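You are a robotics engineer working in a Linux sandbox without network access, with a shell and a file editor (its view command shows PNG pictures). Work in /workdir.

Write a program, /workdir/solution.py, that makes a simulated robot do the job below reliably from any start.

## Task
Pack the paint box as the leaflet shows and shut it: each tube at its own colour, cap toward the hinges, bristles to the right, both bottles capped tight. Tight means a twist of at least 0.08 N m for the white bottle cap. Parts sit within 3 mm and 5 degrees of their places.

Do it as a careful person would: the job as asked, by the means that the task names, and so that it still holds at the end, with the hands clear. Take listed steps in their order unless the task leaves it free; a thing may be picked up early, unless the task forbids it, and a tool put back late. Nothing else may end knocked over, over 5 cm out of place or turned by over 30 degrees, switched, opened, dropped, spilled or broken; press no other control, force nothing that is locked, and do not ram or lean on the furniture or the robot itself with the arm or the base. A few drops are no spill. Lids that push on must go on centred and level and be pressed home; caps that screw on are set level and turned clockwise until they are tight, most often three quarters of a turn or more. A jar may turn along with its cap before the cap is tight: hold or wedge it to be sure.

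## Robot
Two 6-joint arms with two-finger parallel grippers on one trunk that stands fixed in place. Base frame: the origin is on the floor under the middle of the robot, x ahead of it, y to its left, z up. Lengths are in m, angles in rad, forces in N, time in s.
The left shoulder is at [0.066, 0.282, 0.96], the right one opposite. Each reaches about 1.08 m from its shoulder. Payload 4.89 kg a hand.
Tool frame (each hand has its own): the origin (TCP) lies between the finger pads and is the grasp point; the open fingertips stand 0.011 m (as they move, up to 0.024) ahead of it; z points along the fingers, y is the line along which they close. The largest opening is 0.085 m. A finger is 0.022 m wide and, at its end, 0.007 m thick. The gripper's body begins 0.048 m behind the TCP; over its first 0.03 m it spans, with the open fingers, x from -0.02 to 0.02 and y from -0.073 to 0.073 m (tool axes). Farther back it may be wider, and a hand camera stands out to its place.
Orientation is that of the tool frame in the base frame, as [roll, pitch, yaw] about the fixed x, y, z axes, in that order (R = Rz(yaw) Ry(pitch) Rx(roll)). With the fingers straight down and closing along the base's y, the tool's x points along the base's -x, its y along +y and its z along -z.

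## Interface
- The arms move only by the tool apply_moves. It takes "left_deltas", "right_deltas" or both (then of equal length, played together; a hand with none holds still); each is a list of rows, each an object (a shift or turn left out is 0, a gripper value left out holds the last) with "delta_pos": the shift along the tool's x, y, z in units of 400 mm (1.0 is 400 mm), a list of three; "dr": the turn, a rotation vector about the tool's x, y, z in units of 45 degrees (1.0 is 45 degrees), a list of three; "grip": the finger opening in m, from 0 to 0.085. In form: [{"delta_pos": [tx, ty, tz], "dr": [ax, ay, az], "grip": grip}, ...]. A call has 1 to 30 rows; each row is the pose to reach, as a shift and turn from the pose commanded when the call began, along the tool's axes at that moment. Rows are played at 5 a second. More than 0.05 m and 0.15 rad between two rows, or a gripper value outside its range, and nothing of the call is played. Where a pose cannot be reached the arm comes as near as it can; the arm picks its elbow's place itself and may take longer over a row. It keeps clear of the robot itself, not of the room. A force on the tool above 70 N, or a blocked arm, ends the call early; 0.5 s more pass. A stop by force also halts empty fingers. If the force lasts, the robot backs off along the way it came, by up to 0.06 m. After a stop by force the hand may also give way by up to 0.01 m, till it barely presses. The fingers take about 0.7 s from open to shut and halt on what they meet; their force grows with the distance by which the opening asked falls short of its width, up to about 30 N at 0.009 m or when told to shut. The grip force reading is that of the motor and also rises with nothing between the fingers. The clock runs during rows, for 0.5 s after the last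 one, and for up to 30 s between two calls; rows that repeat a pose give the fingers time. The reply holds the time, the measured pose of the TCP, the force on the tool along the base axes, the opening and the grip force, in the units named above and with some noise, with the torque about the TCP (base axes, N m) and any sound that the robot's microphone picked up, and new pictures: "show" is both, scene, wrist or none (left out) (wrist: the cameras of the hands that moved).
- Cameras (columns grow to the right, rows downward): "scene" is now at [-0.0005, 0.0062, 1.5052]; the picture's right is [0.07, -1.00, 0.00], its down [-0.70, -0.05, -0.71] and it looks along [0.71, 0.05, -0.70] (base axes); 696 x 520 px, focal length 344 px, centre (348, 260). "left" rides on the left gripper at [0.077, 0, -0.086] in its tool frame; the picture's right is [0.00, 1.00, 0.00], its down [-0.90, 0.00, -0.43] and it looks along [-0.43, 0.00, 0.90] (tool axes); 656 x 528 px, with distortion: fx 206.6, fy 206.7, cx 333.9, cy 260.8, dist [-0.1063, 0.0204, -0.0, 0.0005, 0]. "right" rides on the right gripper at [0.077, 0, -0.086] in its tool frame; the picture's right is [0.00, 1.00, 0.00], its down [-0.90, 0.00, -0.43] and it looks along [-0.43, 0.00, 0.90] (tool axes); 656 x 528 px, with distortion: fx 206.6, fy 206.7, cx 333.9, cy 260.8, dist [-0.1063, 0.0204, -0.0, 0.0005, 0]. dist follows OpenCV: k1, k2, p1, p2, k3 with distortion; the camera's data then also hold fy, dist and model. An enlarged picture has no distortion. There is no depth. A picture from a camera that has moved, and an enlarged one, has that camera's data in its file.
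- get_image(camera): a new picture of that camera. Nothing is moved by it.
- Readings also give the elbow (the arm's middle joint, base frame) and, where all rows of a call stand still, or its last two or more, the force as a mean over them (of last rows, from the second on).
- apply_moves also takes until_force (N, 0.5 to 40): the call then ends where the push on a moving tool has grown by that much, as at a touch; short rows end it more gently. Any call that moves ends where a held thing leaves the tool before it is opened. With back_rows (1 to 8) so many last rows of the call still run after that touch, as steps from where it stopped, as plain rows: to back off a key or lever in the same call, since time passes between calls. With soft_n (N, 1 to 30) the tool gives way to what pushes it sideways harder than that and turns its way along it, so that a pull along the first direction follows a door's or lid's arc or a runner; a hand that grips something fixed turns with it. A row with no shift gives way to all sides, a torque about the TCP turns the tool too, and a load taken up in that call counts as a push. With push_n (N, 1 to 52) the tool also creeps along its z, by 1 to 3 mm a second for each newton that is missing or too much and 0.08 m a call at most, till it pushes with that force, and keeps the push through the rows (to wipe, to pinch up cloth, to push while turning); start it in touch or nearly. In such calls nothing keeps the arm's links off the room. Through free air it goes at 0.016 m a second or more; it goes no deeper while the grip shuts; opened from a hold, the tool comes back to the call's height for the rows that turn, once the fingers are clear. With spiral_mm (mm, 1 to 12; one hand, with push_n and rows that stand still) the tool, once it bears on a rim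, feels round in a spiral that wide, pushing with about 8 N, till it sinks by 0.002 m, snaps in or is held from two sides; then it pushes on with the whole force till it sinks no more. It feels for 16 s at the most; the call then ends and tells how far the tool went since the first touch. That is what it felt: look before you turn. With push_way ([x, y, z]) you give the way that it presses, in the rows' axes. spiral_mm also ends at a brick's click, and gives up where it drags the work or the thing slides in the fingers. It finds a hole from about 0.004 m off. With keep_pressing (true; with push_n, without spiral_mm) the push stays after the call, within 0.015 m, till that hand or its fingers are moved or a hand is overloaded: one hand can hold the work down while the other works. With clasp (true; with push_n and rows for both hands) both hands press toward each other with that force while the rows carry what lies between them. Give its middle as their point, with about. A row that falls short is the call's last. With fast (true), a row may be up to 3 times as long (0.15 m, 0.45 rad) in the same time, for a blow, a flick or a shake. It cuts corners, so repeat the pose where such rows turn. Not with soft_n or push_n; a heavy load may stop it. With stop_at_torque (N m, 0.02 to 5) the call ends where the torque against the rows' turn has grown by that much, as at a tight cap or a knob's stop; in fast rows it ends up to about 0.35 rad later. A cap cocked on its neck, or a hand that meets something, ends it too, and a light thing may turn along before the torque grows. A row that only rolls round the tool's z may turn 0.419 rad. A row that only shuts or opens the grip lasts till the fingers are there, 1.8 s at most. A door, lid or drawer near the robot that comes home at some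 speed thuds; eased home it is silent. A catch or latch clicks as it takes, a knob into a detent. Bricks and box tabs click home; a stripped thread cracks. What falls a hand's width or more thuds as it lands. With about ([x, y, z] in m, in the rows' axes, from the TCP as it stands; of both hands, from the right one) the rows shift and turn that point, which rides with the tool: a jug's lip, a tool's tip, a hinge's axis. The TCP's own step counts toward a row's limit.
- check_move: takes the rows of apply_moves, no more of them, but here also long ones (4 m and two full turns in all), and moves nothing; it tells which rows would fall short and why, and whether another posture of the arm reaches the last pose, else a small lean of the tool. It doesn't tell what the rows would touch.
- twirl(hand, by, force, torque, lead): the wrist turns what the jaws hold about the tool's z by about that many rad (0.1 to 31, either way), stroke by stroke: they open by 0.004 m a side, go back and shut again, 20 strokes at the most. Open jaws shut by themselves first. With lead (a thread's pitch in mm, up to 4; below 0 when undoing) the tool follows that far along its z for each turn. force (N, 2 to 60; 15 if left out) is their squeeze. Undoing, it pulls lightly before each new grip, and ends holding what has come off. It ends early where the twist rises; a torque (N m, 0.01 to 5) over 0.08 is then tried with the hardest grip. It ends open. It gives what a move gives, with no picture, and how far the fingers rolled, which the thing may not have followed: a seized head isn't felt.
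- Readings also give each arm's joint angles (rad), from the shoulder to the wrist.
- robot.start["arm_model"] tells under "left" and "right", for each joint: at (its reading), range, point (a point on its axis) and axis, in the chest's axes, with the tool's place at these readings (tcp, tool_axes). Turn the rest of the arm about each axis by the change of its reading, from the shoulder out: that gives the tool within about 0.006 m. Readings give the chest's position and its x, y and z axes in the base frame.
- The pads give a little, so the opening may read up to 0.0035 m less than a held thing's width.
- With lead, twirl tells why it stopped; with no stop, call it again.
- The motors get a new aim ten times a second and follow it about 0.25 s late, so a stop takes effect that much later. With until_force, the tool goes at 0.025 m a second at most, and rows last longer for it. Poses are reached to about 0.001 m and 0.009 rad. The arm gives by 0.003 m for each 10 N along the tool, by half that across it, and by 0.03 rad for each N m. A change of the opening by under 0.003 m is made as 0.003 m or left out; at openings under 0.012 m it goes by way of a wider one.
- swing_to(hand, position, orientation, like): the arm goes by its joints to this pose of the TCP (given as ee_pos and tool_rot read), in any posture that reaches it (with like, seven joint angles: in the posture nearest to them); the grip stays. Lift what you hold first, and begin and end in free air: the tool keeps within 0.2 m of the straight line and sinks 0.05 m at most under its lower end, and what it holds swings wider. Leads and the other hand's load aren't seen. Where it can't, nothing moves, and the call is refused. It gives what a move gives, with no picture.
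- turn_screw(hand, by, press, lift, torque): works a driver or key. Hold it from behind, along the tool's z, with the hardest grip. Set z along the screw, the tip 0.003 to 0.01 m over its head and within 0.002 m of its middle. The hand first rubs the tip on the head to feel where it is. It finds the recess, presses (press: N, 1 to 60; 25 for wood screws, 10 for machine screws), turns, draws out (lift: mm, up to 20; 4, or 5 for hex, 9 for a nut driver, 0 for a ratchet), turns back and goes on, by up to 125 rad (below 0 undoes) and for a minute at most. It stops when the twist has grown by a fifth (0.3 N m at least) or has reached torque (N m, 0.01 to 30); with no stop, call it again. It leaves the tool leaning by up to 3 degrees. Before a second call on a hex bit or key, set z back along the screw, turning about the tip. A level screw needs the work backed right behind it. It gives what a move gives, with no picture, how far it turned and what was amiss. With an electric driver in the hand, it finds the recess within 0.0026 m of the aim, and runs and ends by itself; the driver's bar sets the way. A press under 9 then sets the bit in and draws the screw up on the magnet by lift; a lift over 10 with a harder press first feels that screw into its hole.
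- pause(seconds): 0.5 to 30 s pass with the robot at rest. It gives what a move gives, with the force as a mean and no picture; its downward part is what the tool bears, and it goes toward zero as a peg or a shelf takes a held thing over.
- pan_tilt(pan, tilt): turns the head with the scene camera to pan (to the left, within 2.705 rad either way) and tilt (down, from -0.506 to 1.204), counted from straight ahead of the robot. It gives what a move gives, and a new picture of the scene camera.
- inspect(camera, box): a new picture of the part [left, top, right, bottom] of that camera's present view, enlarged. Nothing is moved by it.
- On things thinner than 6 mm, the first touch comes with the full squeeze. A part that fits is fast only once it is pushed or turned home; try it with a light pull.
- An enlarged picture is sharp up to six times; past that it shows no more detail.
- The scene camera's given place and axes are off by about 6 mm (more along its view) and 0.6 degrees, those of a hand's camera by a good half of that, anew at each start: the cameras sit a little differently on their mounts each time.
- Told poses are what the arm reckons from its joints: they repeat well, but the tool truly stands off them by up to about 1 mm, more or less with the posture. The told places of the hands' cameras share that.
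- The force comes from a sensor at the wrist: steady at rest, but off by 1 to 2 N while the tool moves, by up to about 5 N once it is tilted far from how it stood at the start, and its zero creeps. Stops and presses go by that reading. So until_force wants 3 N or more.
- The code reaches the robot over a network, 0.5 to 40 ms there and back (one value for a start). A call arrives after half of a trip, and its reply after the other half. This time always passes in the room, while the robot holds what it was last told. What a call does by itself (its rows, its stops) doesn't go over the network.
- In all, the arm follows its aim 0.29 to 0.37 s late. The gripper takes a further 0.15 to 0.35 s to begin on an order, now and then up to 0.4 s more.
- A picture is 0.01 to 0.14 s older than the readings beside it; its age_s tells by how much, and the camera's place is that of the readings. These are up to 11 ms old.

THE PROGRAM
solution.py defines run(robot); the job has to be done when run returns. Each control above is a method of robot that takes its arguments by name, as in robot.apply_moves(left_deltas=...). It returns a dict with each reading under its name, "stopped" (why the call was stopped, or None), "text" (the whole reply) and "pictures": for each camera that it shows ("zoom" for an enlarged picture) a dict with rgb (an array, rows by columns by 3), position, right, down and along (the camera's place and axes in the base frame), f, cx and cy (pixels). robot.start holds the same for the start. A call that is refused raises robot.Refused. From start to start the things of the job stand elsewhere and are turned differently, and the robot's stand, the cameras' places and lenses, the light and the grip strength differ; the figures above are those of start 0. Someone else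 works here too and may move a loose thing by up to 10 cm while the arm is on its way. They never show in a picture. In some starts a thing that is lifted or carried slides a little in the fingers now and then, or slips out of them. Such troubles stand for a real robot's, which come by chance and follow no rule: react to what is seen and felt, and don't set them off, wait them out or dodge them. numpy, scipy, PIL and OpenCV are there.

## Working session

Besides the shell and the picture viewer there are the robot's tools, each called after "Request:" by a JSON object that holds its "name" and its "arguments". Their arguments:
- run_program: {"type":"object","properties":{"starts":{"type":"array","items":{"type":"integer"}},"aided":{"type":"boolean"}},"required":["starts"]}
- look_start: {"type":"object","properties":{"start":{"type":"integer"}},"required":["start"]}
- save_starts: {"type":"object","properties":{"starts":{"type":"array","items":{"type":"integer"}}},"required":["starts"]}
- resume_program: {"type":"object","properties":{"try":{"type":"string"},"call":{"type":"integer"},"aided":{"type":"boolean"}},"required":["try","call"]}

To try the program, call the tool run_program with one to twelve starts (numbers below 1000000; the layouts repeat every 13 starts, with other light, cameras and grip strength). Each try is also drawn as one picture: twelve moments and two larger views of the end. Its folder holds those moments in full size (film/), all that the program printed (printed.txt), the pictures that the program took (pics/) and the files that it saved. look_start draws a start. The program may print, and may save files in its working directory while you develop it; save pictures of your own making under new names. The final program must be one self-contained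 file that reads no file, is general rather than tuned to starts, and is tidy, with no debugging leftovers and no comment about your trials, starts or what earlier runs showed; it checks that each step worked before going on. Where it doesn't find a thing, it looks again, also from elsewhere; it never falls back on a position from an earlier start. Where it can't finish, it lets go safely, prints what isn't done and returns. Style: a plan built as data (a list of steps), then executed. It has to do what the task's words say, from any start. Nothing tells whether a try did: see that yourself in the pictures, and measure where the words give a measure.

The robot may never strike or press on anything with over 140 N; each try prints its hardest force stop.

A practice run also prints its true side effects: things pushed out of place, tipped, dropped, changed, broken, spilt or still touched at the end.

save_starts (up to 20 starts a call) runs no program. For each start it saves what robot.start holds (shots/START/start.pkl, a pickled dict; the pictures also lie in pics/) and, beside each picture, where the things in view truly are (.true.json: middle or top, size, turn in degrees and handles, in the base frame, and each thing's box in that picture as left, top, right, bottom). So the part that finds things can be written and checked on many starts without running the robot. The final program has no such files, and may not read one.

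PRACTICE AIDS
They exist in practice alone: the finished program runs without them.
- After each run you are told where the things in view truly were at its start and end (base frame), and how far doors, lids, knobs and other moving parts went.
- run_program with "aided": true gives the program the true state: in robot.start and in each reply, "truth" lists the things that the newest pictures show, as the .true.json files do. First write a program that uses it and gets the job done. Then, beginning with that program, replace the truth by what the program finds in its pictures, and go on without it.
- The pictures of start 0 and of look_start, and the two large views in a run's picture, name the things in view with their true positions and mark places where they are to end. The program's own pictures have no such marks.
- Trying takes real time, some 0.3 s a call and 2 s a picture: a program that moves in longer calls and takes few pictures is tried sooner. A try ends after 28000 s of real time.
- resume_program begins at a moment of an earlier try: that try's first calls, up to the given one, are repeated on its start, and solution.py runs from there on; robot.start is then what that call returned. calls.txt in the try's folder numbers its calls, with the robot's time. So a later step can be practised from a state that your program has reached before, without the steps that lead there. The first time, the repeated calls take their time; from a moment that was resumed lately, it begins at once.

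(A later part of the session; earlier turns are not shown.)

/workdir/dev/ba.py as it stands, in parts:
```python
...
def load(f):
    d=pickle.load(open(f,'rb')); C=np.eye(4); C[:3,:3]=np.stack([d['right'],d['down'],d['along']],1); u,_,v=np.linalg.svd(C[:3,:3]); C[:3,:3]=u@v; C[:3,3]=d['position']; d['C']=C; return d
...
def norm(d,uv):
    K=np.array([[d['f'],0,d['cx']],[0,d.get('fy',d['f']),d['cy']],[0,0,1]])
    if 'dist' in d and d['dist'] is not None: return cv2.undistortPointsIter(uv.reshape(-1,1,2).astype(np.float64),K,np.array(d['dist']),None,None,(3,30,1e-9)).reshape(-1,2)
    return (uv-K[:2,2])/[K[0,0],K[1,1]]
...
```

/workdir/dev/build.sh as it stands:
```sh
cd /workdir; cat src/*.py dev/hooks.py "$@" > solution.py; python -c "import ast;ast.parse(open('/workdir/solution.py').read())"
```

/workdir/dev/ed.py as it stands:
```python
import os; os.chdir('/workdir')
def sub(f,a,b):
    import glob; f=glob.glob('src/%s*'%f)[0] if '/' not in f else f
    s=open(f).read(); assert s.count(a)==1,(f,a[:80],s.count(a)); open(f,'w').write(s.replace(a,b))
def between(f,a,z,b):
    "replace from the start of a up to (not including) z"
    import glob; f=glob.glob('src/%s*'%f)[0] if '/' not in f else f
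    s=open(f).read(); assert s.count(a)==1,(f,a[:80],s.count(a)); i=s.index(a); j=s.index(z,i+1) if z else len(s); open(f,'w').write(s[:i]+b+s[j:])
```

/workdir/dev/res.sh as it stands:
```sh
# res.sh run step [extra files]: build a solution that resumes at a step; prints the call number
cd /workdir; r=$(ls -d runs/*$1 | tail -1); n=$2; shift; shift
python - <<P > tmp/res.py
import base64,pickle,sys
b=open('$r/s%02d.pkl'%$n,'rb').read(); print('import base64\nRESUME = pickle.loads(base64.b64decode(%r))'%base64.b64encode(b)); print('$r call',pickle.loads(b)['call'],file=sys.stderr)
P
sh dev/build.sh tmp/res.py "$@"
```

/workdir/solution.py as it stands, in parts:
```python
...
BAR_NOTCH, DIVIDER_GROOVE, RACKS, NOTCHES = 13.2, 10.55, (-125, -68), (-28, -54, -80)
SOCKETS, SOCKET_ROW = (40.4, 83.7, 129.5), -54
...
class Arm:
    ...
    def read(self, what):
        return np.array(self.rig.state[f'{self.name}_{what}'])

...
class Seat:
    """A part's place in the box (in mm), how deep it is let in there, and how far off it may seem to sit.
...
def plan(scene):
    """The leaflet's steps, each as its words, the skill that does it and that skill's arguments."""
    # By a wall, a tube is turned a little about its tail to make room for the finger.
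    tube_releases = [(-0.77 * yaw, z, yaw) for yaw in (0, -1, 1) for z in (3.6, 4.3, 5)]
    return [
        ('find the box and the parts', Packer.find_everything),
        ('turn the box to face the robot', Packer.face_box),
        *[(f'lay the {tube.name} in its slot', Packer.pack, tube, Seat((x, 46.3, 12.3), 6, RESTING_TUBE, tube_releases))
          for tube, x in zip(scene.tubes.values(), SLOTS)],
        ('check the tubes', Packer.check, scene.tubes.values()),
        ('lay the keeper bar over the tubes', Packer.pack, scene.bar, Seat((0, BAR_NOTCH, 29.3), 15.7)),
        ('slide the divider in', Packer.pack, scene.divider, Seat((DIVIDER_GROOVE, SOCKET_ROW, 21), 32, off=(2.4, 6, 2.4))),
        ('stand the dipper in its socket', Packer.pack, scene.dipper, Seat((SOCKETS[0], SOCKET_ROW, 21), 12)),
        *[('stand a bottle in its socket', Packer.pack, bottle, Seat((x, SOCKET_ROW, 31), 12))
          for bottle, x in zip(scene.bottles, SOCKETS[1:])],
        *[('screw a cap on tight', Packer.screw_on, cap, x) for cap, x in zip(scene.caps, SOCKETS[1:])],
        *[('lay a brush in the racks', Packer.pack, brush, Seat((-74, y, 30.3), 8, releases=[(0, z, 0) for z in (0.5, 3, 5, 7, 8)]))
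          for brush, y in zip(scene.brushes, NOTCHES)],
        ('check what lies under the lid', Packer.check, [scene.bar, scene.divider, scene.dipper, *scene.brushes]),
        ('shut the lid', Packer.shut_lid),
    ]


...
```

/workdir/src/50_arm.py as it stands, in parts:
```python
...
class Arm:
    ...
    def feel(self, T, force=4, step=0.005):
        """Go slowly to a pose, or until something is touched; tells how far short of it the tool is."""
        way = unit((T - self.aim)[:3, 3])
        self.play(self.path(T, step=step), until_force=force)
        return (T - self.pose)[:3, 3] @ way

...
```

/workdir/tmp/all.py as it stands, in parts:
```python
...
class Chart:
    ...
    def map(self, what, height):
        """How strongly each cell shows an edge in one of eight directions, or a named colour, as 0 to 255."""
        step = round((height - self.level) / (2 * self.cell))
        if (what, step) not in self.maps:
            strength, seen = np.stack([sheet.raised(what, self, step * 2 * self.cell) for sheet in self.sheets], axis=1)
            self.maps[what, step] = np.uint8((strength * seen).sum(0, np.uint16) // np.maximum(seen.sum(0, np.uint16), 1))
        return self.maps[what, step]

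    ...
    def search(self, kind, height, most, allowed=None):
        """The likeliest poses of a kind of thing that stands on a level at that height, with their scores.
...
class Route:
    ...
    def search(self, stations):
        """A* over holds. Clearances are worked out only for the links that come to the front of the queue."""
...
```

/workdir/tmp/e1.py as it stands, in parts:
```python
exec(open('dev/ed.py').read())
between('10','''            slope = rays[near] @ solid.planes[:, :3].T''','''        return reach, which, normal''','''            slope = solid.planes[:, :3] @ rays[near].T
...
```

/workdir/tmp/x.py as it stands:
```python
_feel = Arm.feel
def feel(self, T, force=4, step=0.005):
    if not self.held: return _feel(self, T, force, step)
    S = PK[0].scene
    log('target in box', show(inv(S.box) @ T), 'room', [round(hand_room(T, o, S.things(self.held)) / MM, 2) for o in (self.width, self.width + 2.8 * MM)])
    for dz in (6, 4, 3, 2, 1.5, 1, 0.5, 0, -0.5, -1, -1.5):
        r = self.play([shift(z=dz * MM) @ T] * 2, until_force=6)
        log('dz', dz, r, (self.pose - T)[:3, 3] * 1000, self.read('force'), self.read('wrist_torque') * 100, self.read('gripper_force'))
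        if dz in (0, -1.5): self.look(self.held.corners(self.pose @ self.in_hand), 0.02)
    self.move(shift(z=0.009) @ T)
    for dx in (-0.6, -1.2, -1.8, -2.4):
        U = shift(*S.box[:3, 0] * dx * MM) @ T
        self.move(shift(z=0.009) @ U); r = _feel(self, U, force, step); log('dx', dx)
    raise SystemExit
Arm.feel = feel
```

View /workdir/tmp/a.png

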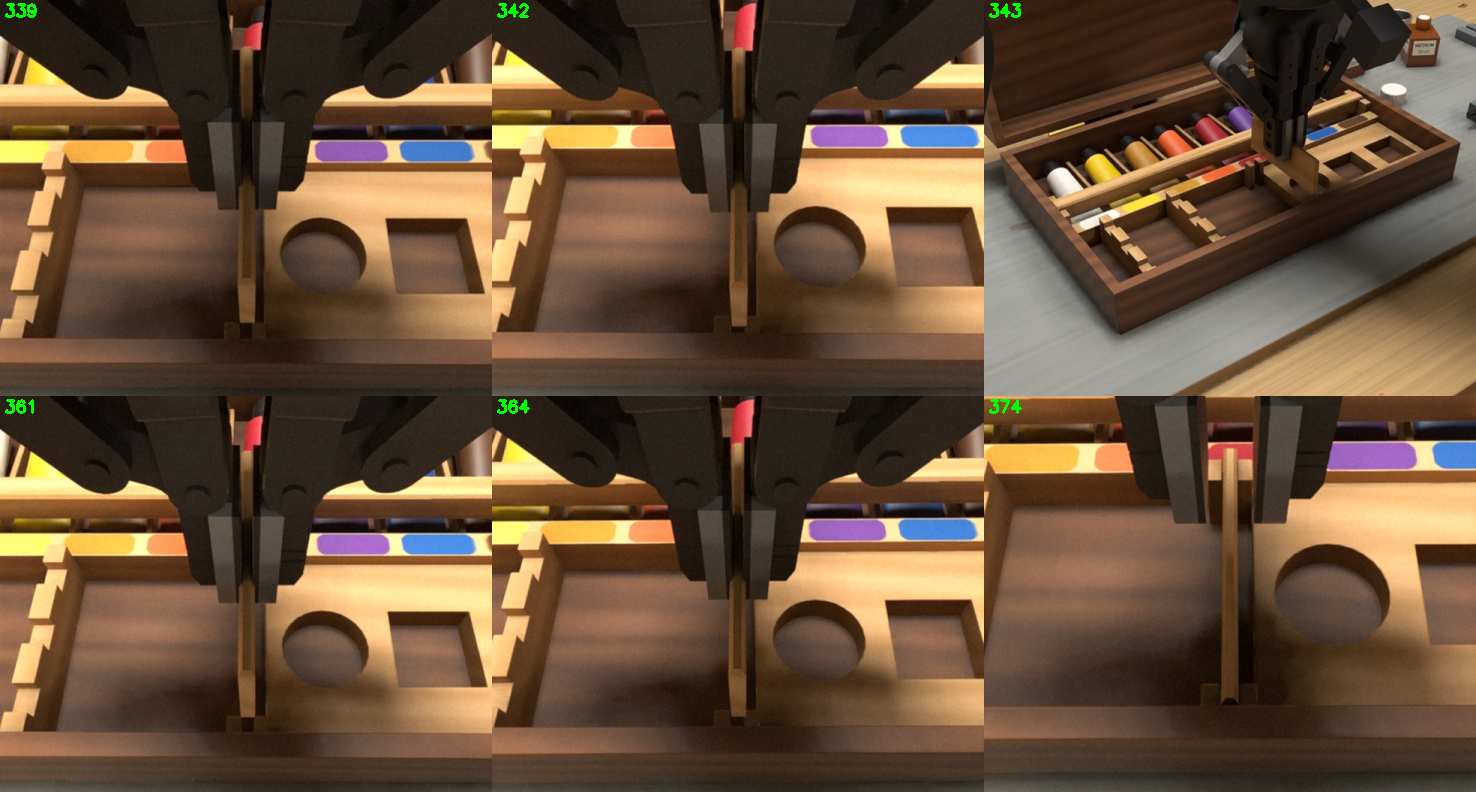

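```bash
cd /workdir && echo "RESUME['stop']=18" > tmp/x.py && sh dev/res.sh 046_start97 16 tmp/x.py; tail -2 solution.py | cut -c1-100
```

```text
RESUME = pickle.loads(base64.b64decode(b'gASVOzoAAAAAAAB9lCiMBHN0ZXCUSxCMBGNhbGyUTYkBjAV0YWJsZZSMFm5
RESUME['stop']=18runs/046_start97 call 393
```

Request:
{"name": "resume_program", "arguments": {"try": "046_start97", "call": 393, "aided": false}}

```text
start 97: the program ran to its end; ended at 718 s after 75 calls; force stops 0; side effects: none; picture: runs/050_start97/film.png
truly, at the start (base frame, m): walnut paint box middle [0.825, -0.04, 0.771], turned -90.0 degrees; small white paint tube middle [0.886, 0.297, 0.758], turned -85.0 degrees; small yellow paint tube middle [0.746, 0.236, 0.758], turned -85.0 degrees; small ochre paint tube middle [0.886, 0.175, 0.758], turned -90.0 degrees; small orange paint tube middle [0.746, 0.358, 0.758], turned -95.0 degrees; small crimson paint tube middle [0.886, 0.236, 0.758], turned -95.0 degrees; small violet paint tube middle [0.746, 0.175, 0.758], turned -95.0 degrees; small blue paint tube middle [0.746, 0.297, 0.758], turned -90.0 degrees; small umber paint tube middle [0.886, 0.358, 0.758], turned -90.0 degrees; tube keeper bar middle [0.677, -0.04, 0.759], turned -90.0 degrees; box divider middle [0.905, -0.435, 0.767], turned -90.0 degrees; box dipper middle [0.639, -0.342, 0.755], turned 178.0 degrees; square medium bottle middle [0.945, -0.246, 0.777], turned -38.0 degrees; square medium bottle middle [0.957, -0.394, 0.777], turned 46.0 degrees; short black brush middle [0.695, -0.345, 0.768], turned -90.0 degrees; short black brush middle [0.735, -0.345, 0.768], turned -90.0 degrees
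truly, at the end (base frame, m): walnut paint box middle [0.825, -0.041, 0.771], turned -90.0 degrees; small white paint tube middle [0.871, 0.085, 0.764], turned -92.0 degrees; small yellow paint tube middle [0.871, 0.049, 0.764], turned -90.0 degrees; small ochre paint tube middle [0.871, 0.013, 0.764], turned -90.0 degrees; small orange paint tube middle [0.871, -0.023, 0.764], turned -90.0 degrees; small crimson paint tube middle [0.872, -0.059, 0.764], turned -90.0 degrees; small violet paint tube middle [0.871, -0.094, 0.764], turned -90.0 degrees; small blue paint tube middle [0.871, -0.13, 0.764], turned -90.0 degrees; small umber paint tube middle [0.871, -0.166, 0.764], turned -88.0 degrees; tube keeper bar middle [0.838, -0.041, 0.781], turned 90.0 degrees; box divider middle [0.771, -0.051, 0.773], turned -90.0 degrees; box dipper middle [0.771, -0.08, 0.773], turned -122.0 degrees; square medium bottle middle [0.771, -0.17, 0.783], turned 1.0 degrees; square medium bottle middle [0.771, -0.124, 0.783], turned 1.0 degrees; short black brush middle [0.695, -0.345, 0.769], turned -90.0 degrees; short black brush middle [0.735, -0.345, 0.769], turned -90.0 degrees
```

```bash
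cd /workdir; grep -A4 "> twirl" runs/050_start97/log.txt | cut -c1-150; echo; echo "marginal seat checks in hook runs:"; grep -h "seated" runs/04[56]*/log.txt | grep -v " cap " | grep False | cut -c1-140 | head -30; grep -h " lid v" runs/04[56]*/log.txt | cut -c1-80 | tr '\n' ';' | cut -c1-1500
```

```text
  622/424    > twirl fingers rolled: 9.18 | strokes: 6 | stopped: the twist at the wrist rose to the torque asked for
  623/425   jaws 35.0 -> 34.8 0.0 [ 0.8 -0.4 -0.4]
  627/430   box v10 True [ 0.1 -0.2  0.1 -0.  -0.   0. ]
  627/430   settled v10 cap [75, 75, 66] [-0.2  0.1  0.2  0.   0.  -0.1]
  627/430     
--
  708/460    > twirl fingers rolled: 9.18 | strokes: 6 | stopped: the twist at the wrist rose to the torque asked for
  709/461   jaws 35.0 -> 35.2 0.1 [ 0.7  0.  -0.3]
  713/466   box v20 True [ 0.2 -0.6  0.7 -0.  -0.   0.1]
  713/466   settled v20 cap [78, 78, 73] [-0.3  0.2  0.1  0.   0.  -0.1]
  713/466     

marginal seat checks in hook runs:
  323/239 seated white tube False [65] [ 1.9  0.   2.  -2.  -2.1  0.2] err [-0.2 -1.4  0.9]
  323/239 seated yellow tube False [69] [ 1.2 -0.4  2.2 -1.5 -3.1  0.8] err [-0.4 -1.   1.1]
  326/240 seated white tube False [70] [ 2.6 -0.2  1.8 -1.9 -3.  -0.4] err [-0.9 -1.6  1.4]
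  333/242 seated white tube False [68] [ 3.2 -1.   3.  -2.5 -4.5  0. ] err [-0.8 -0.7  2.6]
  324/242 seated white tube False [71] [ 2.5 -1.2  1.9 -1.8 -2.9 -0.8] err [ 0.3 -0.7  1.4]
   20/12   lid v6 95.02 [41, 67, 66];  250/129   lid v32 95.05 [47, 70, 71]; 1156/657   lid v175 95.48 [60, 60, 79]; 1180/669   lid v176 -0.08 [60, 79, 70];   17/12   lid v6 95.83 [44, 64, 53];  890/577   lid v167 95.41 [49, 50, 74];  913/589   lid v168 -0.31 [50, 74, 64];   17/12   lid v6 94.98 [47, 79, 64];  220/115   lid v26 95.59 [53, 75, 68];  999/639   lid v169 95.44 [58, 58, 78]; 1023/652   lid v170 -0.18 [58, 78, 72];   16/12   lid v6 95.21 [44, 74, 69];  248/128   lid v28 95.97 [54, 71, 59];  989/634   lid v171 95.48 [58, 58, 79]; 1013/647   lid v172 -0.06 [58, 79, 70];   18/12   lid v6 95.35 [46, 69, 60];  823/533   lid v151 95.44 [57, 57, 74];  844/543   lid v152 -0.28 [57, 74, 68];   17/12   lid v6 95.02 [40, 57, 62];  927/580   lid v162 95.36 [55, 55, 73];  950/591   lid v163 -0.29 [55, 73, 64];   16/12   lid v6 95.24 [47, 68, 54];  833/546   lid v155 95.43 [50, 52, 78];  853/556   lid v156 -0.19 [52, 78, 65];   16/12   lid v6 95.6 [44, 58, 64];  896/584   lid v158 95.46 [50, 50, 79];  918/595   lid v159 0.0 [50, 79, 64];   17/12   lid v6 95.57 [45, 66, 64];  889/563   lid v154 95.39 [46, 46, 76];  914/576   lid v155 -0.06 [46, 76, 69];
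```

```bash
cd /workdir && cat > dev/margins.py <<'EOF'
import re,glob,sys,collections,numpy as np
np.set_printoptions(precision=2,suppress=True,linewidth=200)
seat=collections.defaultdict(list); sett=collections.defaultdict(list); load=collections.defaultdict(list); jaws=[]; feel=collections.defaultdict(list)
for f in sorted(sum([glob.glob(f'/workdir/runs/{p}*/log.txt') for p in sys.argv[1:]],[])):
    step=''
    for l in open(f):
        m=re.search(r'== step \d+ (.*)',l)
        if m: step=m[1]; key=re.sub(r'(white|yellow|ochre|orange|crimson|violet|blue|umber) ','',step)[:22]
        m=re.search(r'seated (.*?) (True|False) \[(.*?)\] \[(.*?)\]',l)
        if m and m[3]:
            v=np.array(m[4].split(),float); k=m[1].split()[-1]; off=np.array([2.4,6,2.4]) if k=='divider' else 2.4
            x,y,z=v[:3]/off; a=np.abs(v[3:]); 
            if k in('cap','dipper'): a=a[:2]
            else: a=np.abs((v[3:]+45)%90-45)
            if 'check' not in step: seat[k].append((np.linalg.norm([x,y,max(z,-z/2)]),np.linalg.norm(a),int(m[3])))
        m=re.search(r'settled v\d+ (.*?) \[(.*?)\]',l)
        if m: sett[m[1].split()[-1]].append(int(m[2].split(',')[-1]))
        m=re.search(r'load v\d+ \[(.*?)\]',l)
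        if m: load[key].append(max(map(int,m[1].split(','))))
        m=re.search(r'feel (\S+)',l)
        if m: feel[key].append(float(m[1]))
q=lambda a,p:np.percentile(a,p,axis=0)
for k,a in seat.items(): a=np.array(a); print('seat',k,len(a),'off',q(a[:,0],[50,90,100]),'askew',q(a[:,1],[50,90,100]),'grade',q(a[:,2],[0,10,50]))
for k,a in sett.items(): print('settled',k,len(a),sorted(a)[:8],q(a,50))
for k,a in load.items(): print('load',k,len(a),sorted(a)[:6],q(a,50))
for k,a in feel.items(): print('feel',k,len(a),sorted(a)[-6:])
EOF
python dev/margins.py 045 046
```

```text
seat tube 144 off [0.36 0.54 0.59] askew [0.41 1.1  1.82] grade [72. 81. 87.]
seat bar 18 off [0.31 0.7  0.76] askew [1.32 2.52 3.03] grade [62.  62.7 70. ]
seat divider 18 off [0.13 0.29 0.31] askew [0.3  0.57 0.91] grade [64.  66.8 73. ]
seat dipper 18 off [0.76 0.9  0.97] askew [0.92 1.21 1.22] grade [42.  51.1 76. ]
seat bottle 36 off [0.2  0.5  0.59] askew [0.21 0.39 0.52] grade [66.  68.5 76. ]
seat cap 66 off [0.56 0.98 1.2 ] askew [1.24 2.01 2.4 ] grade [53. 64. 70.]
seat brush 54 off [0.37 0.57 0.64] askew [0.73 1.31 1.75] grade [48. 53. 61.]
settled bar 17 [53, 54, 55, 56, 56, 56, 58, 58] 58.0
settled tube 77 [68, 69, 73, 74, 75, 75, 76, 76] 86.0
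settled divider 15 [59, 60, 63, 63, 64, 64, 65, 67] 67.0
settled dipper 11 [58, 58, 60, 62, 64, 65, 66, 67] 65.0
settled bottle 20 [69, 72, 73, 73, 76, 76, 77, 77] 78.5
settled cap 42 [53, 62, 62, 62, 63, 64, 65, 65] 68.0
settled brush 29 [50, 52, 53, 54, 56, 57, 57, 57] 61.0
load lay the tube in its sl 146 [72, 75, 76, 76, 77, 78] 84.0
load lay the keeper bar ove 18 [30, 47, 47, 48, 48, 49] 52.0
load slide the divider in 19 [58, 59, 59, 60, 61, 61] 63.0
load stand the dipper in it 19 [64, 64, 67, 67, 68, 68] 69.0
load stand a bottle in its  39 [56, 56, 56, 58, 58, 59] 66.0
load screw a cap on tight 39 [65, 65, 67, 67, 67, 67] 74.0
load lay a brush in the rac 56 [48, 50, 52, 52, 53, 53] 62.0
feel turn the box to face t 15 [0.1, 0.3, 1.1, 1.4, 2.1, 3.0]
feel lay the tube in its sl 144 [0.8, 0.8, 0.9, 1.0, 1.0, 1.6]
feel lay the keeper bar ove 21 [0.7, 1.8, 3.8, 4.3, 8.7, 8.8]
feel slide the divider in 24 [0.5, 0.5, 0.8, 0.9, 17.4, 21.6]
feel stand the dipper in it 18 [0.3, 0.4, 0.4, 0.7, 0.9, 0.9]
feel stand a bottle in its  39 [0.5, 0.6, 0.6, 1.7, 4.3, 9.0]
feel screw a cap on tight 60 [0.5, 0.5, 0.6, 0.6, 0.8, 0.9]
feel lay a brush in the rac 55 [0.5, 0.5, 0.6, 0.6, 0.6, 0.8]
feel shut the lid 9 [-0.2, -0.1, -0.0, 0.2, 0.2, 0.5]
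```

```bash
cd /workdir && for f in runs/04[56]*/log.txt runs/039*/log.txt runs/04[0-4]*/log.txt; do grep -h -E "seated (dipper|keeper bar)" $f | uniq -f1 | cut -c10-130; done | sort -k2,2 -s | cut -c1-120; grep -h -B3 "shows dipper" runs/04[56]*/log.txt | grep -E "shows dipper" | cut -c1-80
```

```text
 seated dipper True [79] [ 0.6 -0.6  1.9 -0.7 -1.   6. ] err [-0.5 -1.4  1.6]
 seated dipper True [49] [-0.5 -0.3  0.4  0.6 -0.5 -1.1] err [-0.6 -0.8 -0.4]
 seated dipper True [60] [-0.5 -0.3  0.4  0.6 -0.5 -1.1] err [-0.6 -0.8 -0.4]
 seated dipper True [55] [-0.1  0.2  0.8 -0.1  0.7 -3.8] err [-0.6  0.1 -0.4]
 seated dipper True [46] [-0.4  0.2  1.7  0.5 -0.7  1.1] err [-0.2 -0.3  0.5]
 seated dipper True [50] [-0.4  0.2  1.7  0.5 -0.7  1.1] err [-0.2 -0.3  0.5]
 seated dipper True [77] [ 0.6 -0.2  1.7 -0.5 -0.7  7.7] err [-0.9 -0.   0.7]
 seated dipper True [51] [-0.4  0.  -0.1  0.5 -0.4  4. ] err [ 0.2  0.1 -1. ]
 seated dipper True [58] [-0.4  0.  -0.1  0.5 -0.4  4. ] err [ 0.2  0.1 -1. ]
 seated dipper True [71] [ 0.6  0.   1.3 -0.7 -0.6 -5. ] err [-0.8 -0.5  0.3]
 seated dipper True [50] [ 0.   0.2  0.2  0.5 -0.7  1.7] err [-1.  -1.2 -0.4]
 seated dipper True [58] [ 0.   0.2  0.2  0.5 -0.7  1.7] err [-1.  -1.2 -0.4]
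 seated dipper True [68] [ 0.2 -0.1  0.9 -0.4  0.   3. ] err [-0.2 -0.3 -0.2]
 seated dipper True [44] [-0.4 -0.1  0.9  0.4  0.1  0.1] err [-0.6 -0.7  0. ]
 seated dipper True [57] [-0.4 -0.1  0.9  0.4  0.1  0.1] err [-0.6 -0.7  0. ]
 seated dipper True [42] [ 0.2  0.4  0.4 -0.2  0.8 -0.5] err [-0.6  0.6 -0.5]
 seated dipper True [43] [0.1 0.2 1.5 0.3 0.4 0.1] err [ 0.4 -0.2  1. ]
 seated dipper True [55] [0.1 0.2 1.5 0.3 0.4 0.1] err [ 0.4 -0.2  1. ]
 seated dipper True [79] [ 0.8 -0.4  1.7 -0.9 -0.8  8.6] err [-1.  -0.1 -0.4]
 seated dipper True [43] [-0.4 -0.3  0.9  0.4 -0.5 -0.3] err [0.  0.2 0. ]
 seated dipper True [52] [-0.4 -0.3  0.9  0.4 -0.5 -0.3] err [0.  0.2 0. ]
 seated dipper True [76] [ 0.7 -0.2  1.8 -0.5 -0.8  4.7] err [ 0.1 -1.   0.9]
 seated dipper True [42] [-0.7  0.3  0.4  0.  -0.2  1.2] err [ 0.   0.2 -0.8]
 seated dipper True [50] [-0.7  0.3  0.4  0.  -0.2  1.2] err [ 0.   0.2 -0.8]
 seated dipper True [76] [ 1.3 -0.4  1.9 -0.2 -1.  -3.5] err [-0.4 -1.8  1.1]
 seated dipper True [48] [-0.1  0.1  0.4  0.6 -0.9  2.1] err [-1.  -0.4 -0.6]
 seated dipper True [46] [-0.1  0.1  0.4  0.6 -0.9  2.1] err [-1.  -0.4 -0.6]
 seated dipper True [77] [ 0.3  0.3  1.5 -0.5 -0.6  4.3] err [-0.4 -1.3  0.6]
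 seated dipper True [79] [ 0.5 -0.   1.8 -0.7 -0.7  3.9] err [-0.6 -0.9  1.1]
 seated dipper True [42] [-1.3  0.5 -0.4 -0.6  0.8 -1.5] err [-0.1  0.5 -0.3]
 seated dipper True [77] [ 0.8 -0.5  1.3 -0.1 -1.2  5.1] err [ 0.  -1.1  0.7]
 seated dipper True [80] [ 0.6  0.4  1.4 -0.6 -0.7 -5.4] err [-0.8 -0.9 -0.1]
 seated dipper True [76] [ 0.4 -1.   0.9  0.1 -0.9 -1.8] err [-0.1 -1.3  0.4]
 seated dipper True [44] [-0.  -0.3  0.3  0.3 -1.2 -0.5] err [-0.1 -0.3 -0.4]
 seated dipper True [54] [-0.  -0.3  0.3  0.3 -1.2 -0.5] err [-0.1 -0.3 -0.4]
 seated keeper bar True [70] [ 0.1 -0.  -1.4  0.2  0.4 -0.1] err [-0.2 -0.5 -1.6]
 seated keeper bar True [68] [-0.4  0.1  0.   1.5  0.  -0. ] err [-0.1 -0.1 -0.4]
 seated keeper bar True [60] [-0.4  0.1  0.   1.5  0.  -0. ] err [-0.1 -0.1 -0.4]
 seated keeper bar True [63] [ 0.1 -0.3 -0.7 -0.  -2.3  0.1] err [-0.4 -1.3 -1.6]
 seated keeper bar True [67] [-0.8 -0.6  0.5  0.6 -0.1 -0.1] err [-0.   0.1 -0.4]
 seated keeper bar True [50] [-0.8 -0.6  0.5  0.6 -0.1 -0.1] err [-0.   0.1 -0.4]
 seated keeper bar True [83] [-0.5  0.1 -3.5  0.2 -2.1  0.3] err [-0.   0.8 -3.8]
 seated keeper bar True [69] [ 0.6  0.1  0.2  1.5 -0.1 -0.1] err [-0.2  0.9 -0.4]
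 seated keeper bar True [58] [ 0.6  0.1  0.2  1.5 -0.1 -0.1] err [-0.2  0.9 -0.4]
 seated keeper bar True [67] [ 0.1 -0.3 -2.3  0.2 -2.   0.2] err [-0.1 -0.7 -2.1]
 seated keeper bar True [70] [-0.6 -0.4  0.3  1.9 -0.1 -0.1] err [-0.3 -0.3  0. ]
 seated keeper bar True [58] [-0.6 -0.4  0.3  1.9 -0.1 -0.1] err [-0.3 -0.3  0. ]
 seated keeper bar True [76] [-0.9  0.  -1.8 -0.   0.4  0.4] err [-0.6 -0.4 -2.2]
 seated keeper bar True [65] [-0.6 -0.2  0.   1.2  0.2  0.1] err [-0.5 -0.2 -0.5]
 seated keeper bar True [57] [-0.6 -0.2  0.   1.2  0.2  0.1] err [-0.5 -0.2 -0.5]
 seated keeper bar True [62] [ 0.1 -0.6 -0.6  0.1 -3.   0.4] err [ 0.4  0.4 -1. ]
 seated keeper bar True [67] [ 0.  -1.1  0.9  0.9 -0.4 -0.2] err [0.1 1.2 0.8]
 seated keeper bar True [55] [ 0.  -1.1  0.9  0.9 -0.4 -0.2] err [0.1 1.2 0.8]
 seated keeper bar True [70] [ 0.2 -0.4 -1.2  0.1 -0.2  0.2] err [-0.2  0.2 -1.6]
 seated keeper bar True [68] [-0.3 -0.6  0.8  0.8 -0.4 -0.3] err [-0.1  1.4  0.2]
 seated keeper bar True [52] [-0.3 -0.6  0.8  0.8 -0.4 -0.3] err [-0.1  1.4  0.2]
 seated keeper bar True [64] [-0.5 -0.2 -0.3  0.  -1.3 -0.2] err [ 0.   0.3 -0.8]
 seated keeper bar True [66] [ 0.3 -0.2  0.9  1.8  0.   0. ] err [-0.2  0.5 -0. ]
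 seated keeper bar True [50] [ 0.3 -0.2  0.9  1.8  0.   0. ] err [-0.2  0.5 -0. ]
 seated keeper bar True [70] [ 1.4 -0.3 -1.5  0.1  0.1  0.1] err [ 0.1 -1.3 -1.7]
 seated keeper bar True [71] [ 0.3 -0.2  0.8  1.2 -0.1 -0. ] err [-0.8 -0.2  0.1]
 seated keeper bar True [46] [ 0.3 -0.2  0.8  1.2 -0.1 -0. ] err [-0.8 -0.2  0.1]
 seated keeper bar True [70] [-0.4  0.1 -0.3  0.4  0.3  0.3] err [0.1 0.8 0. ]
 seated keeper bar True [83] [ 0.  -0.3 -1.9 -0.2 -1.4  0.2] err [-0.5 -0.1 -2.2]
 seated keeper bar True [64] [ 1.  -0.4 -0.6  0.   1.2  0.2] err [-0.7 -1.8 -0.7]
 seated keeper bar True [79] [ 0.7 -1.  -1.  -0.1  1.2  0. ] err [ 0.1 -1.8 -1.2]
 seated keeper bar True [69] [-1.2 -0.1 -1.   0.1 -1.5  0.3] err [ 0.3  1.4 -1.4]
 seated keeper bar True [67] [ 1.2  0.2 -0.5  0.1  0.5 -0.1] err [ 0.7 -1.  -0.7]
 seated keeper bar True [61] [-0.9 -0.9  0.4  0.1 -0.2 -0. ] err [-0.  -0.4  0.1]
 seated keeper bar True [54] [-0.9 -0.9  0.4  0.1 -0.2 -0. ] err [-0.  -0.4  0.1]
 1149/655   shows dipper True [49]
  884/575   shows dipper True [46]
  993/637   shows dipper True [51]
  983/632   shows dipper True [50]
  817/531   shows dipper True [44]
  921/578   shows dipper True [43]
  826/544   shows dipper True [43]
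  890/582   shows dipper True [42]
  883/561   shows dipper True [48]
```

```bash
cd /workdir && python3 - <<'EOF'
exec(open('dev/ed.py').read())
sub('80', "Seat((0, BAR_NOTCH, 29.3), 15.7))", "Seat((0, BAR_NOTCH, 29.3), 15.7, off=(2.4, 2.4, 3)))")
sub('80', "Seat((SOCKETS[0], SOCKET_ROW, 21), 12))", "Seat((SOCKETS[0], SOCKET_ROW, 21), 12, off=(2.4, 2.4, 4)))")
EOF
sh dev/build.sh; grep -n "off=(2.4, 2.4" solution.py | cut -c1-160; df -h /workdir | tail -1
```

```text
2201:        loose = Seat((x, SOCKET_ROW, CAP_LOOSE), 6, off=(2.4, 2.4, 4), askew=10 * DEG)
2267:        ('lay the keeper bar over the tubes', Packer.pack, scene.bar, Seat((0, BAR_NOTCH, 29.3), 15.7, off=(2.4, 2.4, 3))),
2269:        ('stand the dipper in its socket', Packer.pack, scene.dipper, Seat((SOCKETS[0], SOCKET_ROW, 21), 12, off=(2.4, 2.4, 4))),
/dev/vda        252G  8.9G   73G  11% /
```

Request:
{"name": "run_program", "arguments": {"starts": [112,113,114,115,116,117,118,119], "aided": false}}

```text
start 112: the program ran to its end; ended at 1394 s after 771 calls; force stops 0; side effects: none; picture: runs/051_start112/film.png
truly, at the start (base frame, m): walnut paint box middle [0.848, 0.098, 0.771], turned 93.0 degrees; small white paint tube middle [0.899, 0.448, 0.758], turned -86.0 degrees; small yellow paint tube middle [0.758, 0.39, 0.758], turned -86.0 degrees; small ochre paint tube middle [0.896, 0.326, 0.758], turned -91.0 degrees; small orange paint tube middle [0.76, 0.512, 0.758], turned -96.0 degrees; small crimson paint tube middle [0.898, 0.387, 0.758], turned -96.0 degrees; small violet paint tube middle [0.756, 0.329, 0.758], turned -96.0 degrees; small blue paint tube middle [0.759, 0.451, 0.758], turned -91.0 degrees; small umber paint tube middle [0.9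, 0.509, 0.758], turned -91.0 degrees; tube keeper bar middle [0.683, 0.116, 0.759], turned -91.0 degrees; box divider middle [0.901, -0.285, 0.767], turned -91.0 degrees; box dipper middle [0.895, -0.23, 0.767], turned -27.0 degrees; square medium bottle middle [1.03, -0.096, 0.756], turned -65.0 degrees; square medium bottle middle [0.908, -0.168, 0.777], turned 158.0 degrees; short black brush middle [0.694, -0.19, 0.768], turned -91.0 degrees; short black brush middle [0.734, -0.191, 0.768], turned -91.0 degrees
truly, at the end (base frame, m): walnut paint box middle [0.838, 0.115, 0.771], turned -91.0 degrees; small white paint tube middle [0.886, 0.238, 0.764], turned -92.0 degrees; small yellow paint tube middle [0.886, 0.203, 0.764], turned -92.0 degrees; small ochre paint tube middle [0.884, 0.168, 0.764], turned -90.0 degrees; small orange paint tube middle [0.884, 0.131, 0.764], turned -91.0 degrees; small crimson paint tube middle [0.883, 0.095, 0.764], turned -92.0 degrees; small violet paint tube middle [0.883, 0.06, 0.764], turned -91.0 degrees; small blue paint tube middle [0.882, 0.024, 0.764], turned -91.0 degrees; small umber paint tube middle [0.881, -0.012, 0.764], turned -90.0 degrees; tube keeper bar middle [0.85, 0.114, 0.781], turned 89.0 degrees; short black brush middle [0.76, 0.189, 0.782], turned -90.0 degrees; short black brush middle [0.786, 0.188, 0.782], turned -91.0 degrees; short black brush middle [0.811, 0.188, 0.782], turned -92.0 degrees

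start 113: the program ran to its end; ended at 844 s after 542 calls; force stops 0; side effects: none; picture: runs/051_start113/film.png
truly, at the start (base frame, m): walnut paint box middle [0.834, 0.009, 0.771], turned -91.0 degrees; small white paint tube middle [0.902, 0.345, 0.758], turned -86.0 degrees; small yellow paint tube middle [0.761, 0.287, 0.758], turned -86.0 degrees; small ochre paint tube middle [0.899, 0.223, 0.758], turned -91.0 degrees; small orange paint tube middle [0.763, 0.409, 0.758], turned -96.0 degrees; small crimson paint tube middle [0.901, 0.284, 0.758], turned -96.0 degrees; small violet paint tube middle [0.759, 0.226, 0.758], turned -96.0 degrees; small blue paint tube middle [0.762, 0.348, 0.758], turned -91.0 degrees; small umber paint tube middle [0.903, 0.406, 0.758], turned -91.0 degrees; tube keeper bar middle [0.66, -0.029, 0.757], turned -102.0 degrees; box divider middle [0.906, -0.388, 0.767], turned -91.0 degrees; box dipper middle [0.808, -0.439, 0.76], turned 24.0 degrees; square medium bottle middle [0.935, -0.208, 0.777], turned -91.0 degrees; square medium bottle middle [0.974, -0.279, 0.777], turned -34.0 degrees; short black brush middle [0.698, -0.293, 0.768], turned -91.0 degrees; short black brush middle [0.738, -0.294, 0.768], turned -91.0 degrees
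truly, at the end (base frame, m): walnut paint box middle [0.834, 0.009, 0.771], turned -91.0 degrees; small white paint tube middle [0.883, 0.134, 0.764], turned -92.0 degrees; small yellow paint tube middle [0.881, 0.098, 0.764], turned -91.0 degrees; small ochre paint tube middle [0.881, 0.063, 0.764], turned -91.0 degrees; small orange paint tube middle [0.88, 0.026, 0.764], turned -90.0 degrees; small crimson paint tube middle [0.88, -0.01, 0.764], turned -91.0 degrees; small violet paint tube middle [0.879, -0.046, 0.764], turned -91.0 degrees; small blue paint tube middle [0.879, -0.081, 0.764], turned -91.0 degrees; small umber paint tube middle [0.878, -0.118, 0.764], turned -90.0 degrees; tube keeper bar middle [0.847, 0.008, 0.781], turned 89.0 degrees; box divider middle [0.78, 0.0, 0.773], turned -91.0 degrees; box dipper middle [0.779, -0.03, 0.773], turned 27.0 degrees; square medium bottle middle [0.778, -0.119, 0.783], turned -90.0 degrees; square medium bottle middle [0.778, -0.073, 0.783], turned 90.0 degrees; short black brush middle [0.781, 0.083, 0.782], turned -91.0 degrees; short black brush middle [0.756, 0.083, 0.782], turned -91.0 degrees

start 114: the program ran to its end; ended at 1008 s after 607 calls; force stops 0; side effects: none; picture: runs/051_start114/film.png
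truly, at the start (base frame, m): walnut paint box middle [0.795, -0.066, 0.771], turned -95.0 degrees; small white paint tube middle [0.883, 0.265, 0.758], turned -90.0 degrees; small yellow paint tube middle [0.738, 0.216, 0.758], turned -90.0 degrees; small ochre paint tube middle [0.873, 0.144, 0.758], turned -95.0 degrees; small orange paint tube middle [0.748, 0.337, 0.758], turned -100.0 degrees; small crimson paint tube middle [0.878, 0.204, 0.758], turned -100.0 degrees; small violet paint tube middle [0.733, 0.155, 0.758], turned -100.0 degrees; small blue paint tube middle [0.743, 0.277, 0.758], turned -95.0 degrees; small umber paint tube middle [0.888, 0.326, 0.758], turned -95.0 degrees; tube keeper bar middle [0.648, -0.054, 0.759], turned -95.0 degrees; box divider middle [0.843, -0.466, 0.767], turned -95.0 degrees; box dipper middle [0.844, -0.391, 0.767], turned -93.0 degrees; square medium bottle middle [0.925, -0.273, 0.777], turned -130.0 degrees; square medium bottle middle [0.972, -0.35, 0.756], turned -68.0 degrees; short black brush middle [0.641, -0.359, 0.768], turned -95.0 degrees; short black brush middle [0.681, -0.362, 0.768], turned -95.0 degrees
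truly, at the end (base frame, m): walnut paint box middle [0.795, -0.065, 0.771], turned -95.0 degrees; small white paint tube middle [0.852, 0.056, 0.764], turned -96.0 degrees; small yellow paint tube middle [0.848, 0.021, 0.764], turned -95.0 degrees; small ochre paint tube middle [0.845, -0.015, 0.764], turned -96.0 degrees; small orange paint tube middle [0.843, -0.051, 0.764], turned -95.0 degrees; small crimson paint tube middle [0.839, -0.087, 0.764], turned -95.0 degrees; small violet paint tube middle [0.836, -0.123, 0.764], turned -94.0 degrees; small blue paint tube middle [0.834, -0.159, 0.764], turned -95.0 degrees; small umber paint tube middle [0.83, -0.194, 0.764], turned -94.0 degrees; tube keeper bar middle [0.807, -0.067, 0.781], turned -95.0 degrees; box divider middle [0.739, -0.071, 0.773], turned -95.0 degrees; box dipper middle [0.738, -0.1, 0.773], turned -34.0 degrees; square medium bottle middle [0.734, -0.144, 0.783], turned -93.0 degrees; square medium bottle middle [0.73, -0.189, 0.783], turned 177.0 degrees; short black brush middle [0.72, 0.014, 0.782], turned -95.0 degrees; short black brush middle [0.746, 0.012, 0.782], turned -94.0 degrees
the left arm was stopped: fell short
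the left arm was stopped: fell short

start 115: the program ran to its end; ended at 1071 s after 654 calls; force stops 0; side effects: none; picture: runs/051_start115/film.png
truly, at the start (base frame, m): walnut paint box middle [0.871, 0.023, 0.771], turned 87.0 degrees; small white paint tube middle [0.9, 0.361, 0.758], turned -86.0 degrees; small yellow paint tube middle [0.759, 0.302, 0.758], turned -86.0 degrees; small ochre paint tube middle [0.898, 0.239, 0.758], turned -91.0 degrees; small orange paint tube middle [0.761, 0.424, 0.758], turned -96.0 degrees; small crimson paint tube middle [0.899, 0.3, 0.758], turned -96.0 degrees; small violet paint tube middle [0.758, 0.241, 0.758], turned -96.0 degrees; small blue paint tube middle [0.76, 0.363, 0.758], turned -91.0 degrees; small umber paint tube middle [0.901, 0.422, 0.758], turned -91.0 degrees; tube keeper bar middle [0.686, 0.027, 0.759], turned -91.0 degrees; box divider middle [0.907, -0.371, 0.767], turned -91.0 degrees; box dipper middle [0.937, -0.317, 0.767], turned -96.0 degrees; square medium bottle middle [0.91, -0.199, 0.777], turned -76.0 degrees; square medium bottle middle [0.934, -0.252, 0.777], turned -91.0 degrees; short black brush middle [0.699, -0.278, 0.768], turned -91.0 degrees; short black brush middle [0.739, -0.279, 0.768], turned -91.0 degrees
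truly, at the end (base frame, m): walnut paint box middle [0.837, 0.024, 0.771], turned -91.0 degrees; small white paint tube middle [0.886, 0.149, 0.764], turned -93.0 degrees; small yellow paint tube middle [0.885, 0.112, 0.764], turned -93.0 degrees; small ochre paint tube middle [0.885, 0.077, 0.764], turned -91.0 degrees; small orange paint tube middle [0.884, 0.041, 0.764], turned -91.0 degrees; small crimson paint tube middle [0.883, 0.005, 0.764], turned -91.0 degrees; small violet paint tube middle [0.882, -0.031, 0.764], turned -91.0 degrees; small blue paint tube middle [0.882, -0.067, 0.764], turned -91.0 degrees; small umber paint tube middle [0.88, -0.102, 0.764], turned -91.0 degrees; tube keeper bar middle [0.85, 0.024, 0.781], turned -92.0 degrees; short black brush middle [0.811, 0.098, 0.782], turned -92.0 degrees; short black brush middle [0.785, 0.098, 0.782], turned -91.0 degrees; short black brush middle [0.759, 0.1, 0.783], turned -91.0 degrees

start 116: the program ran to its end; ended at 1029 s after 639 calls; force stops 0; side effects: none; picture: runs/051_start116/film.png
truly, at the start (base frame, m): walnut paint box middle [0.868, -0.008, 0.771], turned 91.0 degrees; small white paint tube middle [0.89, 0.351, 0.758], turned -85.0 degrees; small yellow paint tube middle [0.75, 0.29, 0.758], turned -85.0 degrees; small ochre paint tube middle [0.89, 0.229, 0.758], turned -90.0 degrees; small orange paint tube middle [0.749, 0.412, 0.758], turned -95.0 degrees; small crimson paint tube middle [0.89, 0.29, 0.758], turned -95.0 degrees; small violet paint tube middle [0.75, 0.229, 0.758], turned -95.0 degrees; small blue paint tube middle [0.75, 0.351, 0.758], turned -90.0 degrees; small umber paint tube middle [0.889, 0.412, 0.758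], turned -90.0 degrees; tube keeper bar middle [0.649, -0.002, 0.756], turned 74.0 degrees; box divider middle [0.911, -0.381, 0.767], turned -90.0 degrees; box dipper middle [0.621, -0.328, 0.755], turned 67.0 degrees; square medium bottle middle [0.935, -0.201, 0.777], turned -90.0 degrees; square medium bottle middle [0.948, -0.304, 0.777], turned 52.0 degrees; short black brush middle [0.7, -0.291, 0.768], turned -90.0 degrees; short black brush middle [0.74, -0.291, 0.768], turned -90.0 degrees
truly, at the end (base frame, m): walnut paint box middle [0.839, 0.014, 0.771], turned -90.0 degrees; small white paint tube middle [0.885, 0.139, 0.764], turned -93.0 degrees; small yellow paint tube middle [0.886, 0.104, 0.764], turned -90.0 degrees; small ochre paint tube middle [0.885, 0.068, 0.764], turned -90.0 degrees; small orange paint tube middle [0.885, 0.032, 0.764], turned -90.0 degrees; small crimson paint tube middle [0.884, -0.005, 0.764], turned -90.0 degrees; small violet paint tube middle [0.885, -0.04, 0.764], turned -90.0 degrees; small blue paint tube middle [0.884, -0.077, 0.764], turned -90.0 degrees; small umber paint tube middle [0.884, -0.112, 0.764], turned -90.0 degrees; tube keeper bar middle [0.852, 0.014, 0.781], turned -90.0 degrees; box dipper middle [0.785, -0.026, 0.773], turned 127.0 degrees; short black brush middle [0.811, 0.087, 0.782], turned -90.0 degrees; short black brush middle [0.758, 0.088, 0.782], turned -90.0 degrees; short black brush middle [0.784, 0.087, 0.782], turned -90.0 degrees

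start 117: the program ran to its end; ended at 1235 s after 702 calls; force stops 0; side effects: none; picture: runs/051_start117/film.png
truly, at the start (base frame, m): walnut paint box middle [0.829, 0.086, 0.771], turned -93.0 degrees; small white paint tube middle [0.909, 0.419, 0.758], turned -88.0 degrees; small yellow paint tube middle [0.766, 0.366, 0.758], turned -88.0 degrees; small ochre paint tube middle [0.902, 0.297, 0.758], turned -93.0 degrees; small orange paint tube middle [0.773, 0.488, 0.758], turned -98.0 degrees; small crimson paint tube middle [0.905, 0.358, 0.758], turned -98.0 degrees; small violet paint tube middle [0.762, 0.305, 0.758], turned -98.0 degrees; small blue paint tube middle [0.769, 0.427, 0.758], turned -93.0 degrees; small umber paint tube middle [0.913, 0.48, 0.758], turned -93.0 degrees; tube keeper bar middle [0.654, 0.077, 0.757], turned -82.0 degrees; box divider middle [0.886, -0.313, 0.767], turned -93.0 degrees; box dipper middle [0.815, -0.402, 0.755], turned 122.0 degrees; square medium bottle middle [0.921, -0.135, 0.777], turned -93.0 degrees; square medium bottle middle [0.958, -0.206, 0.777], turned -133.0 degrees; short black brush middle [0.681, -0.211, 0.768], turned -93.0 degrees; short black brush middle [0.721, -0.213, 0.768], turned -93.0 degrees
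truly, at the end (base frame, m): walnut paint box middle [0.828, 0.086, 0.771], turned -93.0 degrees; small white paint tube middle [0.882, 0.21, 0.764], turned -95.0 degrees; small yellow paint tube middle [0.88, 0.174, 0.764], turned -93.0 degrees; small ochre paint tube middle [0.877, 0.137, 0.764], turned -94.0 degrees; small orange paint tube middle [0.875, 0.102, 0.764], turned -92.0 degrees; small crimson paint tube middle [0.873, 0.065, 0.764], turned -94.0 degrees; small violet paint tube middle [0.87, 0.03, 0.764], turned -93.0 degrees; small blue paint tube middle [0.868, -0.005, 0.764], turned -94.0 degrees; small umber paint tube middle [0.867, -0.042, 0.764], turned -92.0 degrees; tube keeper bar middle [0.841, 0.085, 0.781], turned 87.0 degrees; box divider middle [0.773, 0.08, 0.773], turned 86.0 degrees; box dipper middle [0.772, 0.05, 0.773], turned -177.0 degrees; square medium bottle middle [0.766, -0.039, 0.783], turned -2.0 degrees; square medium bottle middle [0.769, 0.007, 0.783], turned -92.0 degrees; short black brush middle [0.804, 0.161, 0.782], turned -94.0 degrees; short black brush middle [0.752, 0.163, 0.782], turned -94.0 degrees
the fingers did not close on the keeper bar
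the divider did not go in

start 118: the program ran to its end; ended at 928 s after 596 calls; force stops 0; side effects: none; picture: runs/051_start118/film.png
truly, at the start (base frame, m): walnut paint box middle [0.822, 0.012, 0.771], turned -91.0 degrees; small white paint tube middle [0.891, 0.347, 0.758], turned -86.0 degrees; small yellow paint tube middle [0.75, 0.29, 0.758], turned -86.0 degrees; small ochre paint tube middle [0.888, 0.225, 0.758], turned -91.0 degrees; small orange paint tube middle [0.753, 0.412, 0.758], turned -96.0 degrees; small crimson paint tube middle [0.89, 0.286, 0.758], turned -96.0 degrees; small violet paint tube middle [0.748, 0.229, 0.758], turned -96.0 degrees; small blue paint tube middle [0.751, 0.351, 0.758], turned -91.0 degrees; small umber paint tube middle [0.909, 0.46, 0.746], turned 105.0 degrees; tube keeper bar middle [0.663, 0.101, 0.759], turned -93.0 degrees; box divider middle [0.893, -0.385, 0.767], turned -91.0 degrees; box dipper middle [0.936, -0.472, 0.755], turned 53.0 degrees; square medium bottle middle [0.902, -0.219, 0.777], turned -121.0 degrees; square medium bottle middle [0.91, -0.324, 0.777], turned -166.0 degrees; short black brush middle [0.685, -0.29, 0.768], turned -91.0 degrees; short black brush middle [0.725, -0.291, 0.768], turned -91.0 degrees
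truly, at the end (base frame, m): walnut paint box middle [0.821, 0.013, 0.771], turned -92.0 degrees; small white paint tube middle [0.872, 0.137, 0.764], turned -93.0 degrees; small yellow paint tube middle [0.87, 0.102, 0.764], turned -92.0 degrees; small ochre paint tube middle [0.87, 0.065, 0.764], turned -92.0 degrees; small orange paint tube middle [0.868, 0.029, 0.764], turned -93.0 degrees; small crimson paint tube middle [0.867, -0.006, 0.764], turned -92.0 degrees; small violet paint tube middle [0.865, -0.043, 0.764], turned -92.0 degrees; small blue paint tube middle [0.865, -0.079, 0.764], turned -93.0 degrees; small umber paint tube middle [0.863, -0.115, 0.764], turned -91.0 degrees; tube keeper bar middle [0.834, 0.013, 0.781], turned -92.0 degrees; box divider middle [0.767, 0.004, 0.773], turned -92.0 degrees; box dipper middle [0.767, -0.025, 0.773], turned 112.0 degrees; square medium bottle middle [0.763, -0.114, 0.783], turned 0.0 degrees; square medium bottle middle [0.765, -0.068, 0.783], turned -91.0 degrees; short black brush middle [0.744, 0.088, 0.782], turned -91.0 degrees; short black brush middle [0.795, 0.088, 0.783], turned -92.0 degrees
there is no way to move the umber tube

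start 119: the program ran to its end; ended at 903 s after 556 calls; force stops 0; side effects: none; picture: runs/051_start119/film.png
truly, at the start (base frame, m): walnut paint box middle [0.825, 0.01, 0.771], turned -90.0 degrees; small white paint tube middle [0.886, 0.347, 0.758], turned -85.0 degrees; small yellow paint tube middle [0.746, 0.286, 0.758], turned -85.0 degrees; small ochre paint tube middle [0.886, 0.225, 0.758], turned -90.0 degrees; small orange paint tube middle [0.746, 0.408, 0.758], turned -95.0 degrees; small crimson paint tube middle [0.886, 0.286, 0.758], turned -95.0 degrees; small violet paint tube middle [0.746, 0.225, 0.758], turned -95.0 degrees; small blue paint tube middle [0.746, 0.347, 0.758], turned -90.0 degrees; small umber paint tube middle [0.886, 0.408, 0.758], turned -90.0 degrees; tube keeper bar middle [0.677, 0.01, 0.759], turned -90.0 degrees; box divider middle [0.905, -0.385, 0.767], turned -90.0 degrees; box dipper middle [0.817, -0.415, 0.767], turned 92.0 degrees; square medium bottle middle [0.914, -0.187, 0.777], turned -156.0 degrees; square medium bottle middle [1.005, -0.312, 0.765], turned 5.0 degrees; short black brush middle [0.695, -0.295, 0.768], turned -90.0 degrees; short black brush middle [0.735, -0.295, 0.768], turned -90.0 degrees
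truly, at the end (base frame, m): walnut paint box middle [0.824, 0.01, 0.771], turned -90.0 degrees; small white paint tube middle [0.871, 0.136, 0.764], turned -92.0 degrees; small yellow paint tube middle [0.871, 0.1, 0.764], turned -90.0 degrees; small ochre paint tube middle [0.871, 0.063, 0.764], turned -90.0 degrees; small orange paint tube middle [0.87, 0.028, 0.764], turned -91.0 degrees; small crimson paint tube middle [0.87, -0.008, 0.764], turned -89.0 degrees; small violet paint tube middle [0.87, -0.044, 0.764], turned -90.0 degrees; small blue paint tube middle [0.87, -0.08, 0.764], turned -91.0 degrees; small umber paint tube middle [0.87, -0.116, 0.764], turned -89.0 degrees; tube keeper bar middle [0.837, 0.01, 0.781], turned 90.0 degrees; box divider middle [0.77, 0.0, 0.773], turned -90.0 degrees; box dipper middle [0.769, -0.03, 0.773], turned 27.0 degrees; square medium bottle middle [0.77, -0.073, 0.783], turned -88.0 degrees; square medium bottle middle [0.77, -0.119, 0.783], turned 90.0 degrees; short black brush middle [0.796, 0.084, 0.783], turned -90.0 degrees; short black brush middle [0.744, 0.084, 0.782], turned -91.0 degrees
the fingers did not close on the dipper
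the dipper is not where it was
```

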